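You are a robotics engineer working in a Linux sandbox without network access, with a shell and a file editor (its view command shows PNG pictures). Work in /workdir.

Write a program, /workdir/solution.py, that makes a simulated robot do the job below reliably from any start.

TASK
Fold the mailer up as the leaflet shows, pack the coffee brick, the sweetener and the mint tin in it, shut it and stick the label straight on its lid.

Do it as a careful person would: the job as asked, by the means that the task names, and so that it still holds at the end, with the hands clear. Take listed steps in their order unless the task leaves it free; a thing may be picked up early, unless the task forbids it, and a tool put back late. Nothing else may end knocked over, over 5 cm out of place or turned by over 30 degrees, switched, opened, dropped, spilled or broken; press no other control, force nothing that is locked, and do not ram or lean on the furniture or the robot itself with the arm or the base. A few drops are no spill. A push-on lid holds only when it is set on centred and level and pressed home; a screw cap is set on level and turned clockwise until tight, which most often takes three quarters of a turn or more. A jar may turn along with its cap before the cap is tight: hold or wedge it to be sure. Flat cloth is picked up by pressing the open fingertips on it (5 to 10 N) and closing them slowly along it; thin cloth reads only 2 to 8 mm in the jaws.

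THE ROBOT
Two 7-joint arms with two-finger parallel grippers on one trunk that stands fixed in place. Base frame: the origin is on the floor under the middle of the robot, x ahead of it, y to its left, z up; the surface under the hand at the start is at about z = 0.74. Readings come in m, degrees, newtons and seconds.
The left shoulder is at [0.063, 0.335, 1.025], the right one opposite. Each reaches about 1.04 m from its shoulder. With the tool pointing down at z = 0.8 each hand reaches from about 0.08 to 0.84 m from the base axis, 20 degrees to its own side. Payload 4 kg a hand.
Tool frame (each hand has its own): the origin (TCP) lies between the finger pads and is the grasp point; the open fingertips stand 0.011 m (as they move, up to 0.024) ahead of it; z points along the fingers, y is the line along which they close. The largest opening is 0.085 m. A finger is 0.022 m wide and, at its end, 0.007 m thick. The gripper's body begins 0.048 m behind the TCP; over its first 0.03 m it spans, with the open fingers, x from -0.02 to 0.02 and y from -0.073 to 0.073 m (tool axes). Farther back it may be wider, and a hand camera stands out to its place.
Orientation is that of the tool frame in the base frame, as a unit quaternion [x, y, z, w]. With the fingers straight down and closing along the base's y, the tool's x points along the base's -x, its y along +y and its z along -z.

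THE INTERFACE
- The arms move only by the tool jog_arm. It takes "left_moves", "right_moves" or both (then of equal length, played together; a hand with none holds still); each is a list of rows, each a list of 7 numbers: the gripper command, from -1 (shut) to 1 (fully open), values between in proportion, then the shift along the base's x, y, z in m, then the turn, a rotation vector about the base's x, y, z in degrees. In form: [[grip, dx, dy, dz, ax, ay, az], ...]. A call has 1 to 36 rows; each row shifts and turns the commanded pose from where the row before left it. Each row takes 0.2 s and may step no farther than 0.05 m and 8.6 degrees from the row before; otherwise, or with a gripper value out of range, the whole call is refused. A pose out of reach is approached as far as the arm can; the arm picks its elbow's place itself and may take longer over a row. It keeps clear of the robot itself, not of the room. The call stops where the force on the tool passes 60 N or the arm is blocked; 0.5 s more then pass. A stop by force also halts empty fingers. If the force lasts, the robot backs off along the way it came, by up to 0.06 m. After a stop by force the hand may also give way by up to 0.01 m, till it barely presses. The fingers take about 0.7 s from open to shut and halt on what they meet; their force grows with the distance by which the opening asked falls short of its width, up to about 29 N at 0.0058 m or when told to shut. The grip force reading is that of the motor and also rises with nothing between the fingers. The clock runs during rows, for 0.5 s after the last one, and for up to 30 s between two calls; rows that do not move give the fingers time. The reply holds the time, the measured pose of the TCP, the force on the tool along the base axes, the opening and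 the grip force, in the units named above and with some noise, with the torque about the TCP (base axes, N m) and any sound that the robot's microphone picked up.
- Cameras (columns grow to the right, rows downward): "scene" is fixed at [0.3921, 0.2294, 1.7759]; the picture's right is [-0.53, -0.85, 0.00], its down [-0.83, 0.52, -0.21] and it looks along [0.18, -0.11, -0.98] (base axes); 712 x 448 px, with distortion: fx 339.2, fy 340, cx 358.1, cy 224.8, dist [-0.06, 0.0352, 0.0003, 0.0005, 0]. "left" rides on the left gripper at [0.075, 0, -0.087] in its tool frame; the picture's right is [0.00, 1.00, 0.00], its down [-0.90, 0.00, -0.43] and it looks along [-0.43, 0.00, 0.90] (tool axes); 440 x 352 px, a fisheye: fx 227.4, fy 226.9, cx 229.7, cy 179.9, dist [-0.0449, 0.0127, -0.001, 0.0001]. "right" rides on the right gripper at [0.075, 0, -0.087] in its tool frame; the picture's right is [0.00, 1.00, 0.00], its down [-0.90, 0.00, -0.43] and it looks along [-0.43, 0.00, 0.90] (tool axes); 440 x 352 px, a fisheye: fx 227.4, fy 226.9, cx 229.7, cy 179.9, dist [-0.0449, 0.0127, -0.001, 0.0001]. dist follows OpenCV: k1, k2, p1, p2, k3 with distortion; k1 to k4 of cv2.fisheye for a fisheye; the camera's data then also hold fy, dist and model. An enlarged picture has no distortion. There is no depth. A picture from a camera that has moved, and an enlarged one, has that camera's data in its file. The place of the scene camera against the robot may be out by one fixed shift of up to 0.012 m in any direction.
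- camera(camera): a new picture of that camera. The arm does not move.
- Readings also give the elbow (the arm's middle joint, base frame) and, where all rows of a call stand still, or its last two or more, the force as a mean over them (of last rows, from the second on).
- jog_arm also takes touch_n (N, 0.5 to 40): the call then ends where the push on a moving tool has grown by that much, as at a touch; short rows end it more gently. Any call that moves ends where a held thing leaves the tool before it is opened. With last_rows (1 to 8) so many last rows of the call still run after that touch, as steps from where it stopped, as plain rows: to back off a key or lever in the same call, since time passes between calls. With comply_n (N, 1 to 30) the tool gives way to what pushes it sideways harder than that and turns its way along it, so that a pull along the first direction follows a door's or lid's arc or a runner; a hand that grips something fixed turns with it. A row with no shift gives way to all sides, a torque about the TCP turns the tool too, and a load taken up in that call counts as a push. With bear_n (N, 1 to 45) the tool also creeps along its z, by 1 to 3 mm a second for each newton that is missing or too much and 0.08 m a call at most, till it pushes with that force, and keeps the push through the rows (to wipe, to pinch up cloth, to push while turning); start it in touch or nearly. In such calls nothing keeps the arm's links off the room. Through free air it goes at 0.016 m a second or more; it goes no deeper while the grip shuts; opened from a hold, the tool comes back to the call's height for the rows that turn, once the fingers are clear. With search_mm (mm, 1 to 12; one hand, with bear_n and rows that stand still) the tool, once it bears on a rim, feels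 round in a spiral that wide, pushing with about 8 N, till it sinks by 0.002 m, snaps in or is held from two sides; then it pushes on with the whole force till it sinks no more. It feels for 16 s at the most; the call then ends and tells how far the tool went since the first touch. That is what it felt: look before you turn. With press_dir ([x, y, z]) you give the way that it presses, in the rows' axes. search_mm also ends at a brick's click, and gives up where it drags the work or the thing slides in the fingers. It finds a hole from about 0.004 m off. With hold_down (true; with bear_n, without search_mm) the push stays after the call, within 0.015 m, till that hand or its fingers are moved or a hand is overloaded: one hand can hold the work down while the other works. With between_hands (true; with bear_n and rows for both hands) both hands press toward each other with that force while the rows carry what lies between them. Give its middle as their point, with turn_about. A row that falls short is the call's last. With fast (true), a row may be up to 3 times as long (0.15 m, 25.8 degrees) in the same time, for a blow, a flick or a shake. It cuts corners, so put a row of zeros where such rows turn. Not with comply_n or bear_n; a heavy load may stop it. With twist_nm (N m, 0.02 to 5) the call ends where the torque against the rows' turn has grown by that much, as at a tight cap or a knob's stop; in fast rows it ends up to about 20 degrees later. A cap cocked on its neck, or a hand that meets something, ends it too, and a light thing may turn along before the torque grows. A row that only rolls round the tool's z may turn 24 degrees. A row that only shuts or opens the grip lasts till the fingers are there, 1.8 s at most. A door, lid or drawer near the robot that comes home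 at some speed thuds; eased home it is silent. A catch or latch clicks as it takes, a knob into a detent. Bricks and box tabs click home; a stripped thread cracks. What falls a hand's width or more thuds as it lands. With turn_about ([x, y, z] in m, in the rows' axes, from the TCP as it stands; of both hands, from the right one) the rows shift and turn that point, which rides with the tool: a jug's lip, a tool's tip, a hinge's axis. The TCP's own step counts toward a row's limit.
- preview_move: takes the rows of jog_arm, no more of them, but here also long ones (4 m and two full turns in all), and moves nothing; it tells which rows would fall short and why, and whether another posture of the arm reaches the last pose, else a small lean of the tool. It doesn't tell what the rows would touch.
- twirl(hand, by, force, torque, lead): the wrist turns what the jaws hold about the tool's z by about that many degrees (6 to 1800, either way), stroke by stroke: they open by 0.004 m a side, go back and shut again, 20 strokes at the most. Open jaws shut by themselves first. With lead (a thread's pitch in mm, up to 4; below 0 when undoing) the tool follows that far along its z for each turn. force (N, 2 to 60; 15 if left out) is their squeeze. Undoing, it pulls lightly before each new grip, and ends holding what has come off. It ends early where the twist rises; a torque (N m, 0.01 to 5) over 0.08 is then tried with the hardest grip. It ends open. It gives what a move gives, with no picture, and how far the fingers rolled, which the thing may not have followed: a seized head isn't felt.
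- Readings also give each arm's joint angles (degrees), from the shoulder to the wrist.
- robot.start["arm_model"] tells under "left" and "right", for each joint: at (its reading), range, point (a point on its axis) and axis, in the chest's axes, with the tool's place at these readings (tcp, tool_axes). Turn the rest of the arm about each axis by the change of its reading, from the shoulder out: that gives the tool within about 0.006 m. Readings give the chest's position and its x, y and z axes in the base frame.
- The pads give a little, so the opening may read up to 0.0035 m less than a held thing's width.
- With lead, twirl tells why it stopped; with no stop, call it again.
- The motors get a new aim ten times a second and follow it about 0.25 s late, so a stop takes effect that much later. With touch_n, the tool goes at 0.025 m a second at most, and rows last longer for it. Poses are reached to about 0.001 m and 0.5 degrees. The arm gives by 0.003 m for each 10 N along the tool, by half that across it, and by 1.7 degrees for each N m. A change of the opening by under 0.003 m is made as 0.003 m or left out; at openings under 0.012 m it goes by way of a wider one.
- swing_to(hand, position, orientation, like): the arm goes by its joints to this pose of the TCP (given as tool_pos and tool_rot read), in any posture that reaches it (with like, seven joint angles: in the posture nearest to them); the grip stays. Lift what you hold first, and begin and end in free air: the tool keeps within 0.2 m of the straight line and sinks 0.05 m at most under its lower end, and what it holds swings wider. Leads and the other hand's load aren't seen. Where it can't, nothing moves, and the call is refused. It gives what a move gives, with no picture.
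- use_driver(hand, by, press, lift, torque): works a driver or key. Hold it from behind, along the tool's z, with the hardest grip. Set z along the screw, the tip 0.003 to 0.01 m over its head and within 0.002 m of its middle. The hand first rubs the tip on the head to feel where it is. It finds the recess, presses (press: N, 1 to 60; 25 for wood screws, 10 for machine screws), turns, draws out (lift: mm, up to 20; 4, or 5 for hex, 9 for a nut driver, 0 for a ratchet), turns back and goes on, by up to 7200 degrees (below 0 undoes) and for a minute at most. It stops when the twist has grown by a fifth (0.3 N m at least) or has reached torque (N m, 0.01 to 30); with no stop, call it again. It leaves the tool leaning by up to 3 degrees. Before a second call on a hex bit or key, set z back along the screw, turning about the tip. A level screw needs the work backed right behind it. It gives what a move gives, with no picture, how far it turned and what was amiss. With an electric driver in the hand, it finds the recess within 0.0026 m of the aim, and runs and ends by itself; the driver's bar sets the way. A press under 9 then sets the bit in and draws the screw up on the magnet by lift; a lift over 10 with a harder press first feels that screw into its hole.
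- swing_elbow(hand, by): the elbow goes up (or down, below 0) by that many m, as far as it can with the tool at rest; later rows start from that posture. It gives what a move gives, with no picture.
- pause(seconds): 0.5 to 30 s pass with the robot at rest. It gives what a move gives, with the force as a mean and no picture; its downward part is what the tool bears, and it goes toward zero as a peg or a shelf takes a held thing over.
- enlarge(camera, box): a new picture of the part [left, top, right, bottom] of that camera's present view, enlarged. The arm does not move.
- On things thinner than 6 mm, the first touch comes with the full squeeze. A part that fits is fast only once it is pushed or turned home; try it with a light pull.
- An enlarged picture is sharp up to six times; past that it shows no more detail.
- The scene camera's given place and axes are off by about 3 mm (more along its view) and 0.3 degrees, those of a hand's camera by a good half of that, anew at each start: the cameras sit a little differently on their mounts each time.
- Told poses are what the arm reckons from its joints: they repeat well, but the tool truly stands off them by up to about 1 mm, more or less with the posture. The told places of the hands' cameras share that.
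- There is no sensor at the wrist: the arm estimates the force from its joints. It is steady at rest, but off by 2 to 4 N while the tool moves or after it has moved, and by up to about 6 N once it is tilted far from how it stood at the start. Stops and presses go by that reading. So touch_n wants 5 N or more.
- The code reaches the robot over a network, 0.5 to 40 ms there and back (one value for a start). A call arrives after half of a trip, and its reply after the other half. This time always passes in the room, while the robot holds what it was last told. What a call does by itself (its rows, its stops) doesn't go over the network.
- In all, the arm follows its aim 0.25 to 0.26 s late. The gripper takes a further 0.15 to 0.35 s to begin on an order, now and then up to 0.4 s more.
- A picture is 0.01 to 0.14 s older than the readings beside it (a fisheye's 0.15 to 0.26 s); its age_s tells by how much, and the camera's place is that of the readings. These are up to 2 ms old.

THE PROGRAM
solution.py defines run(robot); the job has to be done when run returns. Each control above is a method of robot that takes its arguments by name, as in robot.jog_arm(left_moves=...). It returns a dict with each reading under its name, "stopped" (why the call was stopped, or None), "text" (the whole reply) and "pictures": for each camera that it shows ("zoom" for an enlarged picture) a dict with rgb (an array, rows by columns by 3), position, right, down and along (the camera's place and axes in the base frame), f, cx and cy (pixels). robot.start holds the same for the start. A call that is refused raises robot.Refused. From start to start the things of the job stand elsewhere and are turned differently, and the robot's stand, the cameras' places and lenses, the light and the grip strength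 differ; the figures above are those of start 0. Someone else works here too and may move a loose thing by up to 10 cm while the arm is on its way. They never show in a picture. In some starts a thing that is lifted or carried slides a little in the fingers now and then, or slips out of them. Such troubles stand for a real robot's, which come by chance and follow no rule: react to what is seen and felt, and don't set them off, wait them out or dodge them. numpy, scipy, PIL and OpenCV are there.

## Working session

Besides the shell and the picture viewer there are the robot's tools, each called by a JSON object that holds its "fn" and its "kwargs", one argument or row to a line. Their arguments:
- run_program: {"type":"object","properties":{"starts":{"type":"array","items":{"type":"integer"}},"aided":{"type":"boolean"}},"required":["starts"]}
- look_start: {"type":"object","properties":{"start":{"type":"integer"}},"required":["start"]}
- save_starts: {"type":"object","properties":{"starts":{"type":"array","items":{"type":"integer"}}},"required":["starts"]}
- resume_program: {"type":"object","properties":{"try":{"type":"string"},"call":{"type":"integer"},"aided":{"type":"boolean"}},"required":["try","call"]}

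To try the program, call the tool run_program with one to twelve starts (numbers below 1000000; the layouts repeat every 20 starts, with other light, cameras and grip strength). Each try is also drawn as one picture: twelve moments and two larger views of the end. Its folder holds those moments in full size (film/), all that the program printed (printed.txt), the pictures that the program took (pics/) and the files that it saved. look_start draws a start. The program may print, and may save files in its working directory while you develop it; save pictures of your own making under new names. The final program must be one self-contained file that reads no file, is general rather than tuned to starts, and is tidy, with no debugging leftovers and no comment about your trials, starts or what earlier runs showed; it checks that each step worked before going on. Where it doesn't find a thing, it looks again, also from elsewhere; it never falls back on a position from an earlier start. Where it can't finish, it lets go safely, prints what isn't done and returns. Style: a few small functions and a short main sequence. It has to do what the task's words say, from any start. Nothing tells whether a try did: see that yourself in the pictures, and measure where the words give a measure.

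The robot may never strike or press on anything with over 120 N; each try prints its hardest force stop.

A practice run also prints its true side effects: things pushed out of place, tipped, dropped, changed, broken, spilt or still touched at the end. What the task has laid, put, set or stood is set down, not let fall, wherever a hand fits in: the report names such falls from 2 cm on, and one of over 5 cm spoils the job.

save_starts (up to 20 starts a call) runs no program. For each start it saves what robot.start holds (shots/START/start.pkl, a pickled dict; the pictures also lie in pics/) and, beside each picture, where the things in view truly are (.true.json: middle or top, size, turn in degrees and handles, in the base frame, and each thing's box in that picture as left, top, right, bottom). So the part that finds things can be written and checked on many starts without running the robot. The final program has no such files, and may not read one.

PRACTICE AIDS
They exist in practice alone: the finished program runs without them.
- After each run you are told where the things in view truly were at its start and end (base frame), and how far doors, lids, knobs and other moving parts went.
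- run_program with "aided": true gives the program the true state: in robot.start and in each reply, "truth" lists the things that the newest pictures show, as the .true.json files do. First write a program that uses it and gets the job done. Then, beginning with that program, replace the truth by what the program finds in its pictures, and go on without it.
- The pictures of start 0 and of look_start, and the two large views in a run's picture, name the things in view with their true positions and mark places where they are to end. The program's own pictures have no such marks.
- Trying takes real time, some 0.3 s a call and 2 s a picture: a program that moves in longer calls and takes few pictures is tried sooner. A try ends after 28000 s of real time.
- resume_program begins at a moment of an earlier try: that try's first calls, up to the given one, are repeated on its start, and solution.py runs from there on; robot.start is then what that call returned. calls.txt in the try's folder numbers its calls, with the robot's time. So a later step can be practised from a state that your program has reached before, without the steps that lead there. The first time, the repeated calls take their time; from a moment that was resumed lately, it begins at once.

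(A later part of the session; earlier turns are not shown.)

View /tmp/a.png

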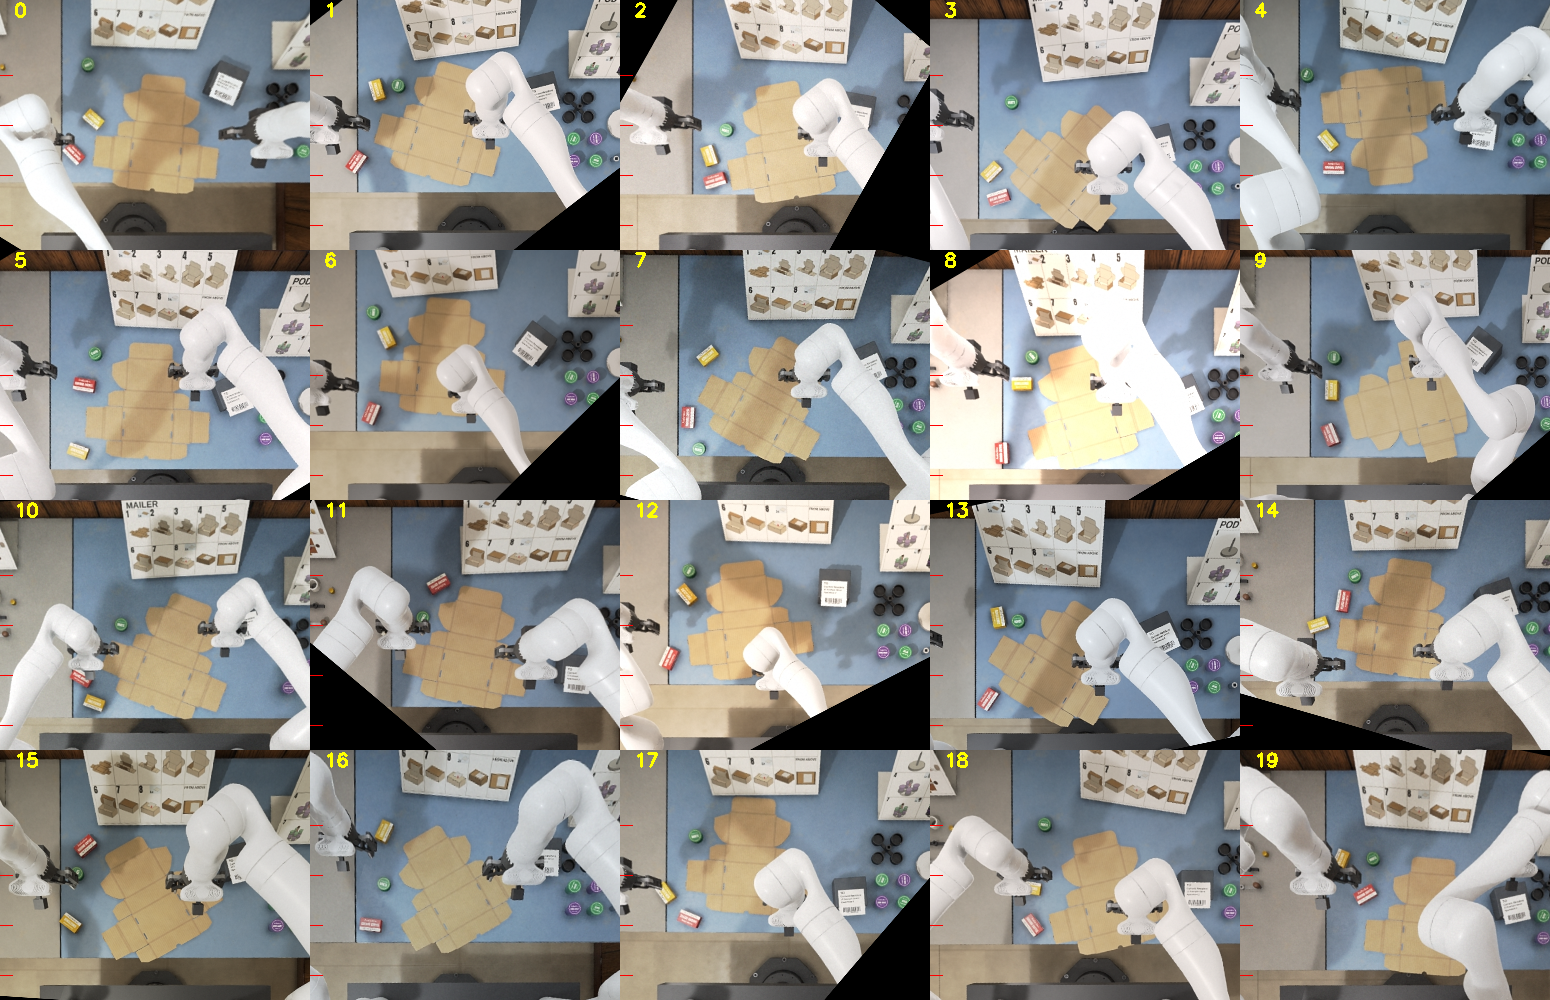

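```bash
cd /workdir; ls; ls dev; cat dev/lib1.py; cat dev/s1.py
```

```text
dev
last.sh
mont.py
pics
runs
shots
solution.py
start0
viz.py
e1.py
e2.py
e3.py
e4.py
e5.py
e6.py
e7.py
e7h.py
kin.py
lib0.py
lib1.py
ortho.py
s1.py
s2.py
s3.py
import numpy as np, cv2, pickle
from scipy.spatial.transform import Rotation as Rot
from PIL import Image
np.set_printoptions(precision=1, suppress=True, linewidth=160)
X, Y, Z = np.eye(3)
sin=lambda a:np.sin(np.radians(a)); cos=lambda a:np.cos(np.radians(a))
def unit(v): v=np.asarray(v,float); return v/np.linalg.norm(v)
def rot(axis,deg): return Rot.from_rotvec(np.radians(deg)*unit(axis)).as_matrix()
def tool(along, cam):
    z=unit(along); x=unit(np.asarray(cam,float)-z*np.dot(cam,z)); return np.column_stack([x,np.cross(z,x),z])
def project(p,P):
    P=np.asarray(P,float); d=P-np.asarray(p['position'])
    x,y,z=d@np.asarray(p['right']),d@np.asarray(p['down']),d@np.asarray(p['along'])
    k=p.get('dist'); fy=p.get('fy',p['f'])
    if p.get('model')=='fisheye':
        r=np.hypot(x,y)+1e-12; t=np.arctan2(r,z); td=t*(1+k[0]*t**2+k[1]*t**4+k[2]*t**6+k[3]*t**8)
        u,v=x/r*td,y/r*td
    else:
        u,v=x/z,y/z
        if k is not None:
            r2=u*u+v*v; s=1+k[0]*r2+k[1]*r2**2+k[4]*r2**3
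            u,v=u*s+2*k[2]*u*v+k[3]*(r2+2*u*u),v*s+k[2]*(r2+2*v*v)+2*k[3]*u*v
    return np.stack([p['f']*u+p['cx'],fy*v+p['cy']],-1)
TIP=0.0235
LOG=open('log.txt','w')
def print(*a): LOG.write(' '.join(map(str,a))+'\n'); LOG.flush()
def G(mm): return float(np.clip(mm/42.5-1,-1,1))
class Halt(Exception): pass
class Bot:
    """poses in the mailer frame, mm; waypoints (x,y,z[,R][,grip mm])"""
    def __init__(s,robot):
        s.r=robot; s.last=robot.start; s.cmd={}; s.grip={}; s.pics=dict(robot.start.get('pictures',{})); s.T={}; s.now={}
        for h in ('left','right'):
            s.cmd[h]=s.pose(h); s.grip[h]=G(s.last[h+'_opening']*1000)
            if s.grip[h]<-0.9: s.grip[h]=-1
        s.note(robot.start)
        if 'mailer' not in s.T: s.note(robot.camera(camera='scene'))
        s.frame()
    def note(s,r):
        s.n=getattr(s,'n',-1)+1
        if 'left_tool_pos' in r: s.last=r
        s.pics.update(r.get('pictures') or {})
        t=r.get('truth')
        if t:
            s.now={}
            for x in (t if isinstance(t,list) else t['things']): s.T[x['name']]=x; s.now[x['name']]=x
        return r
    def pose(s,h):
        R=Rot.from_quat(s.last[h+'_tool_rot']).as_matrix()
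        return np.array(s.last[h+'_tool_pos'])+R[:,2]*TIP,R
    def sync(s,h): s.cmd[h]=s.pose(h)
    def parse(s,h,w):
        p,R=s.cmd[h]; w=list(w); g=None
        if w and np.ndim(w[0])==0 and len(w)>=3: p=s.P(*w[:3]); w=w[3:]
        for e in w:
            if np.ndim(e)==2: R=s.R@e
            elif np.ndim(e)==1: p=s.P(*e)
            else: g=G(e)
        return p,R,g
    def move(s,left=None,right=None,speed=0.15,turn=40,wait=0,**kw):
        W={h:(w if isinstance(w,list) else [w]) for h,w in (('left',left),('right',right)) if w is not None}
        rows={h:[] for h in W}
        for k in range(max(len(w) for w in W.values())):
            goal={};n=1
            for h,w in W.items():
                p0,R0=s.cmd[h]; p1,R1,g=s.parse(h,w[min(k,len(w)-1)])
                if g is not None: s.grip[h]=g
                rv=Rot.from_matrix(R1@R0.T).as_rotvec(); goal[h]=(p0,R0,p1,R1,rv)
                n=max(n,int(np.ceil(np.linalg.norm(p1-p0)/(min(speed,0.22)*0.2)-1e-6)),int(np.ceil(np.degrees(np.linalg.norm(rv))/(min(turn,42)*0.2)-1e-6)))
            for h,(p0,R0,p1,R1,rv) in goal.items():
                prev=p0-R0[:,2]*TIP
                for i in range(1,n+1):
                    R=Rot.from_rotvec(rv*i/n).as_matrix()@R0; t=p0+(p1-p0)*i/n-R[:,2]*TIP
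                    rows[h].append([float(s.grip[h]),*map(float,t-prev),*map(float,np.degrees(rv)/n)]); prev=t
                s.cmd[h]=(p1,R1)
        for h in rows: rows[h]+=[[float(s.grip[h]),0,0,0,0,0,0]]*wait
        N=len(next(iter(rows.values())))
        for i in range(0,N,36):
            r=s.note(s.r.jog_arm(**{h+'_moves':v[i:i+36] for h,v in rows.items()},**kw)); short=False
            for l in r['text'].split('\n'):
                if any(w in l for w in ('short','sound','click','heard','note','reach')): print('   TEXT',l[:200]); short|='short' in l
            if r['stopped'] or short:
                print('   STOP',(r['stopped'] or '')[:90])
                for h in rows: s.sync(h)
                if 'held thing' not in (r['stopped'] or '') and 'touch_n' not in kw: s.rep('HALT'); s.shot('halt'); raise Halt
                if 'held thing' in (r['stopped'] or ''): return s.move(**{h:w[-1] for h,w in W.items()},speed=speed,turn=turn,wait=wait,**kw)
                break
        if 'bear_n' in kw or 'comply_n' in kw:
            for h in rows: s.sync(h)
        return r
    def go(s,h,w,**kw): return s.move(**{h:w},**kw)
    def frame(s):
        m=s.T.get('mailer',dict(centre=[0.496,-0.001],yaw=-90)); s.O=np.array([*m['centre'][:2],0.74]); s.R=rot(Z,m['yaw']+90)@rot(Z,-90)
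    def on(s,name):
        m=s.T[name]; s.O=np.array([*m['centre'][:2],0.74]); s.R=rot(Z,m['yaw'])
    def zoom(s,name,cam,c,half):
        p=s.note(s.r.camera(camera=cam))['pictures'][cam]; u,v=project(p,s.P(*c)); w=half*p['f']/np.linalg.norm(s.P(*c)-p['position'])
        box=[int(max(0,u-w*1.3)),int(max(0,v-w)),int(min(440,u+w*1.3)),int(min(352,v+w))]
        r=s.note(s.r.enlarge(camera=cam,box=box)); Image.fromarray(r['pictures']['zoom']['rgb']).save(name+'.png'); return r['pictures']['zoom']
    def P(s,x,y,z): return s.O+s.R@np.array([x,y,z])/1000
    def loc(s,p): return np.round(s.R.T@(np.asarray(p)-s.O)*1000,1)
    def rep(s,tag,hs=('left','right')):
        o=tag+' #%d t=%.0f'%(s.n,s.last['clock'])
        for h in hs:
            f=lambda v:','.join('%.0f'%e for e in v); o+=' | %s %s e %s F %s o%.1f'%(h[0],f(s.loc(s.pose(h)[0])),f(s.R.T@(s.pose(h)[0]-s.cmd[h][0])*1000),f(s.R.T@s.last[h+'_contact_force']),s.last[h+'_opening']*1000)
        print(o,'||',s.ang())
    def ang(s):
        ab=lambda n:''.join(w[0] for w in n.split()[1:]) if n not in('mailer lid',) else 'lid'
        m=s.now.get('mailer')
        if getattr(s,'only',None): return (' '.join(map(str,(s.loc(m['centre'])[:2],m['yaw'],m['tilt']))) if m else '')+' '+' '.join('%s=%.0f'%(ab(n),t['now']) for n,t in sorted(s.now.items()) if 'now' in t and ab(n) in s.only)
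        return (' '.join(map(str,(s.loc(m['centre'])[:2],m['yaw'],m['tilt']))) if m else '')+' '+(' '.join('%s=%.0f'%(ab(n),t['now']) for n,t in sorted(s.now.items()) if 'now' in t and n.startswith('mailer') and abs(t['now'])>1.5))
    def shot(s,name,c=(0,50,0),half=0.25,cam='scene'):
        if cam!='scene':
            r=s.note(s.r.camera(camera=cam)); Image.fromarray(r['pictures'][cam]['rgb']).save(name+'.png'); return r['pictures'][cam]
        if 'scene' not in s.pics: s.note(s.r.camera(camera='scene'))
        p=s.pics['scene']; u,v=project(p,s.P(*c)); w=half*p['f']/np.linalg.norm(s.P(*c)-p['position'])
        box=[int(max(0,u-w*1.3)),int(max(0,v-w)),int(min(712,u+w*1.3)),int(min(448,v+w))]
        r=s.note(s.r.enlarge(camera='scene',box=box)); Image.fromarray(r['pictures']['zoom']['rgb']).save(name+'.png'); return r['pictures']['zoom']
    def swing(s,h,tip,R,grip=None,j3=0,like=None):
        tip=s.P(*tip); R=s.R@R
        t=tip-R[:,2]*TIP; w=t-R[:,2]*0.31; sg=1 if h=='right' else -1
        j1=np.degrees(np.arctan2(sg*w[1]+0.335,w[0]-0.06))
        c=R[:,0]-R[2,0]/(R[2,2]-1)*(R[:,2]-Z); j7=(sg*np.degrees(np.arctan2(c[1],c[0]))-j1+180)%360-180
        r=s.note(s.r.swing_to(hand=h,position=list(map(float,t)),orientation=list(map(float,Rot.from_matrix(R).as_quat())),like=like or [float(j1),40,j3,85,0,55,float(j7)]))
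        s.cmd[h]=(tip,R)
        if r['stopped']: print('   SWINGSTOP',r['stopped']); s.sync(h)
        if grip is not None and G(grip)!=s.grip[h]: s.go(h,(grip,))
        print('   swing',h,s.last[h+'_joint angles'])
    def hold(s,h,x,y,n=35):
        s.go(h,[(x,y,40),(x,y,11)])
        s.go(h,(),wait=8,bear_n=n,hold_down=True,press_dir=[0,0,-1])
    def lift(s,h,z=60):
        p=s.loc(s.pose(h)[0]); s.go(h,(p[0],p[1],z))
    def pause(s,t): s.note(s.r.pause(seconds=t))
def run(robot):
    try: main(Bot(robot))
    except Halt: pass
def hold(b,h,x,y,n=32,side=(0,0),z=9):
    b.go(h,[(x,y,z+60),(x,y,z+5)])
    f0=np.array(b.last[h+'_contact_force'])
    b.go(h,(x,y,z-14),speed=0.04,wait=2)
    for i in range(2):
        f=b.R.T@(b.last[h+'_contact_force']-f0)
        d=(f-[*side,n])/[1.5,1.5,1.8]
        b.go(h,tuple(b.loc(b.cmd[h][0])+d),speed=0.04,wait=2)
def unhold(b,h,z=100):
    p=b.loc(b.pose(h)[0]); b.go(h,[(p[0],p[1],p[2]+2),(p[0],p[1],z)],speed=0.08)
def pry(b,h,edge,out,L,n,rise,gap=6,far=0):
    """push on a free edge with n newtons and raise it"""
    edge=np.array(edge,float); out=unit(out); d=list(b.R@[*-out,0])
    p=edge+out*(11.3+gap)
    b.go(h,[(*(p+out*far),50),(*(p+out*far),6),(*p,4)]); b.go(h,[(*p,-1.0),(*(p-out*(gap+4)),-1.0)],speed=0.03,wait=1)
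    b.go(h,(),wait=5,bear_n=n,press_dir=d)
    p=b.loc(b.cmd[h][0])[:2]
    b.go(h,[(*(p-out*(L-np.sqrt(L*L-z*z))),z) for z in np.linspace(0,rise,5)[1:]],speed=0.02,bear_n=n,press_dir=d); b.rep('pried',[h])
def back_off(b,h,out,far=25):
    p=b.loc(b.pose(h)[0]); q=p[:2]+unit(out)*far; b.go(h,(*q,p[2]),wait=2); b.sync(h)
def slide(b,xy,yaw,dg=1):
    at=lambda s,o,z:np.array((s*(173.3+o),s*dg*(74.3+o),z))
    H=(('left',-1),('right',1))
    for h,s in H: b.swing(h,at(s,9,100),tool((0,0,-1),(s,0,0)),0)
    b.move(**{h:[tuple(at(s,9,10))] for h,s in H})
    b.move(**{h:[tuple(at(s,9,-0.7)),tuple(at(s,-2.5,-0.7))] for h,s in H},speed=0.03,wait=1); b.rep('caged')
    a=yaw-np.degrees(np.arctan2(b.R[1,0],b.R[0,0])); d=b.loc([*xy,0.74])
    b.move(**{h:[(*(d*t+rot(Z,a*t)@at(s,-2.5,-0.7)),rot(Z,a*t)@tool((0,0,-1),(s,0,0))) for t in np.linspace(0,1,6)[1:]] for h,s in H},speed=0.08,wait=1); b.rep('slid')
    b.O=np.array([*xy,0.74]); b.R=rot(Z,yaw)
    b.move(**{h:[tuple(at(s,-2.5,0.5)),tuple(at(s,9,1)),tuple(at(s,9,100))] for h,s in H},speed=0.1); b.rep('free')
    b.frame(); print(b.T['mailer']['centre'],b.T['mailer']['yaw'])
def flap(b):
    h='right'
    b.go('left',(-20,180,130,tool((0.7,0,-1),(-1,0,0))))
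    b.swing(h,(60,330,130),tool((-0.36,0,-1),(0,1,0)))
    hold(b,'left',-20,180,side=(0,-3))
    pry(b,h,(45,328.5),(0,1),63.5,14,33); back_off(b,h,(0,1)); b.frame()
    pry(b,h,(45,328.5),(0,1),63.5,12,43); p=b.loc(b.cmd[h][0]); b.go(h,[(45,p[1]-15,47),(45,270,47)],speed=0.06); b.rep('over'); back_off(b,h,(0,1),60); b.frame()
    def at(a,r=48,x=65): return (x,265+11.3+r*cos(a)+1.2*sin(a),2.7+r*sin(a)-1.2*cos(a))
    b.go(h,[(65,325,38),(65,295,42)]+[at(t) for t in (90,105,120,135)],speed=0.1,wait=1); b.rep('fold')
    b.go(h,[at(120),at(90),(65,305,50),(65,305,100)]); b.rep('rest',['right'])
    unhold(b,'left',120); b.frame()
def back_wall(b):
    h='right'
    b.go('left',(-200,20,120,tool((0.6,0,-1),(-1,0,0))))
    hold(b,'left',-200,20)
    RP=lambda psi:tool((-0.0,-cos(psi),-sin(psi)),(1,0,0)); R0=198.5
    b.go(h,[(30,275,110,RP(100),85)]); b.go(h,[(30,275,25)])
    b.go(h,(0,),wait=3); b.go(h,(30,263,35),wait=2); b.rep('pinch')
    arc=lambda L:[(30,66.5+R0*cos(a)+35*cos(psi),1.2+R0*sin(a)+35*sin(psi),RP(psi)) for a,psi in L]
    b.go(h,arc(((10,100),(20,100),(35,100),(50,100),(70,100),(90,103),(110,112),(122,115))),speed=0.1); b.rep('arc',[h]); b.pause(3)
    b.go(h,arc(((105,105),(90,92))),speed=0.1)
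    b.go(h,(85,),wait=2); p=b.loc(b.cmd[h][0]); b.go(h,(p[0],p[1]+30,p[2]+60)); b.sync(h); b.shot('a'); b.rep('let go')
def back_over(b):
    h='right'
    def at(a,r=130,x=20): return (x,66.5+r*cos(a)+11.3+1.2*sin(a),1.2+r*sin(a)-1.2*cos(a))
    b.go(h,[(20,250,290,tool((-0.2,0,-1),(0,1,0)),0),(20,250,130),(20,160,125)]+[at(t) for t in (75,90,105,120)]+[at(122,90),at(124,52)],speed=0.12); b.rep('lid124')
    for t in (140,152,160,165): b.go(h,at(t,52),speed=0.04); b.pause(2); b.rep('lid%d'%t,[h])
    b.shot('b'); b.pause(5); b.rep('held',[h])
    b.go(h,[at(t,52) for t in (140,120,100)]+[(20,140,60),(200,170,200)],speed=0.12); unhold(b,'left',150); b.sync('left'); b.shot('c'); b.frame(); b.rep('back'); b.shot('l',cam='left'); b.rep('back')
def carry(b,h,xy,yaw=-90):
    s=1 if h=='right' else -1; R=tool((0,0,-1),(s,0,0))
    b.go(h,[(s*45,-70,150,R,60),(s*45,-70,35)]); b.go(h,(0,),wait=3); b.rep('wall',[h])
    a=yaw-np.degrees(np.arctan2(b.R[1,0],b.R[0,0])); d=b.loc([*xy,0.74])
    b.go(h,(*(d+rot(Z,a)@(s*45,-68,35)),rot(Z,a)@R),speed=0.08,wait=1); b.O=np.array([*xy,0.74]); b.R=rot(Z,yaw)
    b.go(h,(60,),wait=2); b.go(h,(s*45,-70,120)); b.shot('carried'); b.rep('carried',[h]); b.frame()
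def front_wall(b):
    b.go('left',(-20,40,100,tool((0.7,-0.1,-1),(-1,0,0))))
    b.swing('right',(25,-152,80),tool((0,0,-1),(0,-1,0)))
    hold(b,'left',0,45,side=(0,3))
    pry(b,'right',(25,-135),(0,-1),68.5,14,35); back_off(b,'right',(0,-1)); b.frame()
    pry(b,'right',(25,-135),(0,-1),68.5,12,46); p=b.loc(b.cmd['right'][0]); b.go('right',[(25,p[1]+15,50),(25,-72,50)],speed=0.06); back_off(b,'right',(0,-1),70); b.frame()
    def at(a,r=52,x=70): return (x,-66.5-11.3-r*cos(a)-1.2*sin(a),1.2+r*sin(a)-1.2*cos(a))
    b.go('right',[(70,-140,38),(70,-100,45)]+[at(t) for t in (90,105,120,135,150)],speed=0.1,wait=1)
    b.go('right',at(156),speed=0.05); b.pause(10); b.rep('fold')
    b.go('right',[at(140),at(120),at(90),(70,-110,50),(70,-130,120)]); b.rep('rest',['right'])
    unhold(b,'left',130); b.frame()
def drag(b,h,p,d):
    b.go(h,[(*p,90),(*p,14)]); b.go(h,(*p,-2),speed=0.05,wait=1)
    q=np.add(p,d); b.go(h,(*(q+unit(d)*5),-2),speed=0.06,wait=1); b.go(h,(*q,-2)); b.rep('drag',[h]); unhold(b,h); b.frame()
def ears(b,h,s,peak=150):
    for e,R in ((-1,tool((-0.45*s,-0.2,-1),(s,0,0))),(1,tool((-0.55*s,0.35,-1),(s,0,0)))):
        def at(a,r=50,z=14):
            o=11+4*sin(a)
            return (s*(100+r*cos(a)+o*sin(a)),e*(69-r*sin(a)+o*cos(a)),z)
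        b.go(h,[(s*200,e*30,110,R),(s*190,e*140,110),(s*143,e*140,14),(s*143,e*115,14)])
        b.go(h,[at(a) for a in (0,30,60,90)],speed=0.08); b.rep("ear90",[h])
        b.go(h,[at(a) for a in (110,135,peak)],speed=0.08,wait=2); b.pause(1); b.rep('ear',[h])
        b.shot('ear%d%d'%(s,e),c=(0,0,30),half=0.17)
        b.go(h,[at(a) for a in (135,110,90,70)]+[(s*150,e*10,40),(s*190,e*10,110)],speed=0.1); b.rep('rest',[h])
def side_crease(b,h,s):
    b.go(h,(s*265,0,110,tool((0,0,-1),(s,0,0)),0))
    pry(b,h,(s*246,-8),(s,0),74,10,46)
    p=b.loc(b.cmd[h][0]); b.go(h,[(p[0]-s*15,-10,46),(s*195,-20,45),(s*175,-20,40),(s*150,-20,40),(s*135,-20,40)],speed=0.06); b.pause(1); b.rep('creased',[h]); b.shot('cr'); assert b.T['mailer %s inner wall'%h]['now']+b.T['mailer %s wall top'%h]['now']>60
    b.go(h,[(s*200,-20,45),(s*235,-20,45)]); b.sync(h)
def side_up(b,h,s):
    pry(b,h,(s*180,-18),(s,0),74,10,48,far=35)
    p=b.loc(b.cmd[h][0]); b.go(h,[(p[0]-s*15,-18,50),(s*116,-18,50)],speed=0.06); b.pause(1); b.shot('up%d'%s,c=(s*60,0,30),half=0.17); b.rep('up',[h]); 
    b.go(h,[(s*190,-18,50)]); b.sync(h); b.go(h,(s*230,-18,120)); b.shot('rest%d'%s,c=(s*60,0,30),half=0.17); b.rep('rest',[h])
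def side_roll(b,h,s):
    w=50
    def at(beta,r,off,lean,g=w):
        u=np.array([cos(beta),sin(beta)]); n=np.array([-sin(beta),cos(beta)]); c=np.array([103.2,1.2])+r*u+off*n+np.array([-cos(lean),sin(lean)])*g/2
        return (s*c[0],0,c[1],rot(Y,s*lean)@tool((0,0.4,-1),(0,1,0)),g)
    b.go(h,at(50,110,-12,50))
    b.go(h,[at(*a) for a in ((50,70,-12,50),(50,55,-9,50),(70,55,-2,50),(87,55,-2,45),(87,55,-2,30),(87,55,-2,15),(87,50,-2,5),(87,38,-2,0,46),(88,28,-2,0,36),(90,22,-2,0,24))],speed=0.06); b.rep('roll',[h])
    b.go(h,(s*97,0,20,16),speed=0.03,wait=2)
    b.go(h,(s*99.5,0,20,11),speed=0.03,wait=3); b.rep('c11',[h])
    b.go(h,(s*99.5,0,5),speed=0.02,wait=2); b.go(h,(0,),wait=3); b.rep('shut',[h])
    for i in range(2): b.go(h,(),wait=25,bear_n=44,press_dir=[0,0,-1]); b.rep('bear',[h])
    b.go(h,(s*100,0,25,30),speed=0.03,wait=2); b.sync(h); b.rep('open',[h]); b.go(h,(s*100,-20,150));  b.go(h,(s*250,-50,200)); b.shot('done%d'%s,c=(s*60,0,30),half=0.17); b.rep('done',[h])
def square_walls(b,h,s):
    R=tool((-0.3*s,0,-1),(s,0,0))
    b.go(h,[(s*200,-60,120,R),(s*75,-115,110),(s*75,-115,50)]); b.go(h,(s*75,-72,50),speed=0.05,wait=1); b.rep('fw',[h]); b.go(h,[(s*75,-115,50),(s*75,-115,120),(s*220,0,240),(s*200,150,240),(s*65,150,230),(s*65,140,180)])
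    b.go(h,(s*65,58,180),speed=0.06,wait=1); b.rep('bw',[h]); b.go(h,[(s*65,120,180),(s*65,140,240),(s*220,140,240),(s*240,0,200)]); b.shot('sq',c=(s*60,0,30),half=0.17); b.rep('squared',[h])
```

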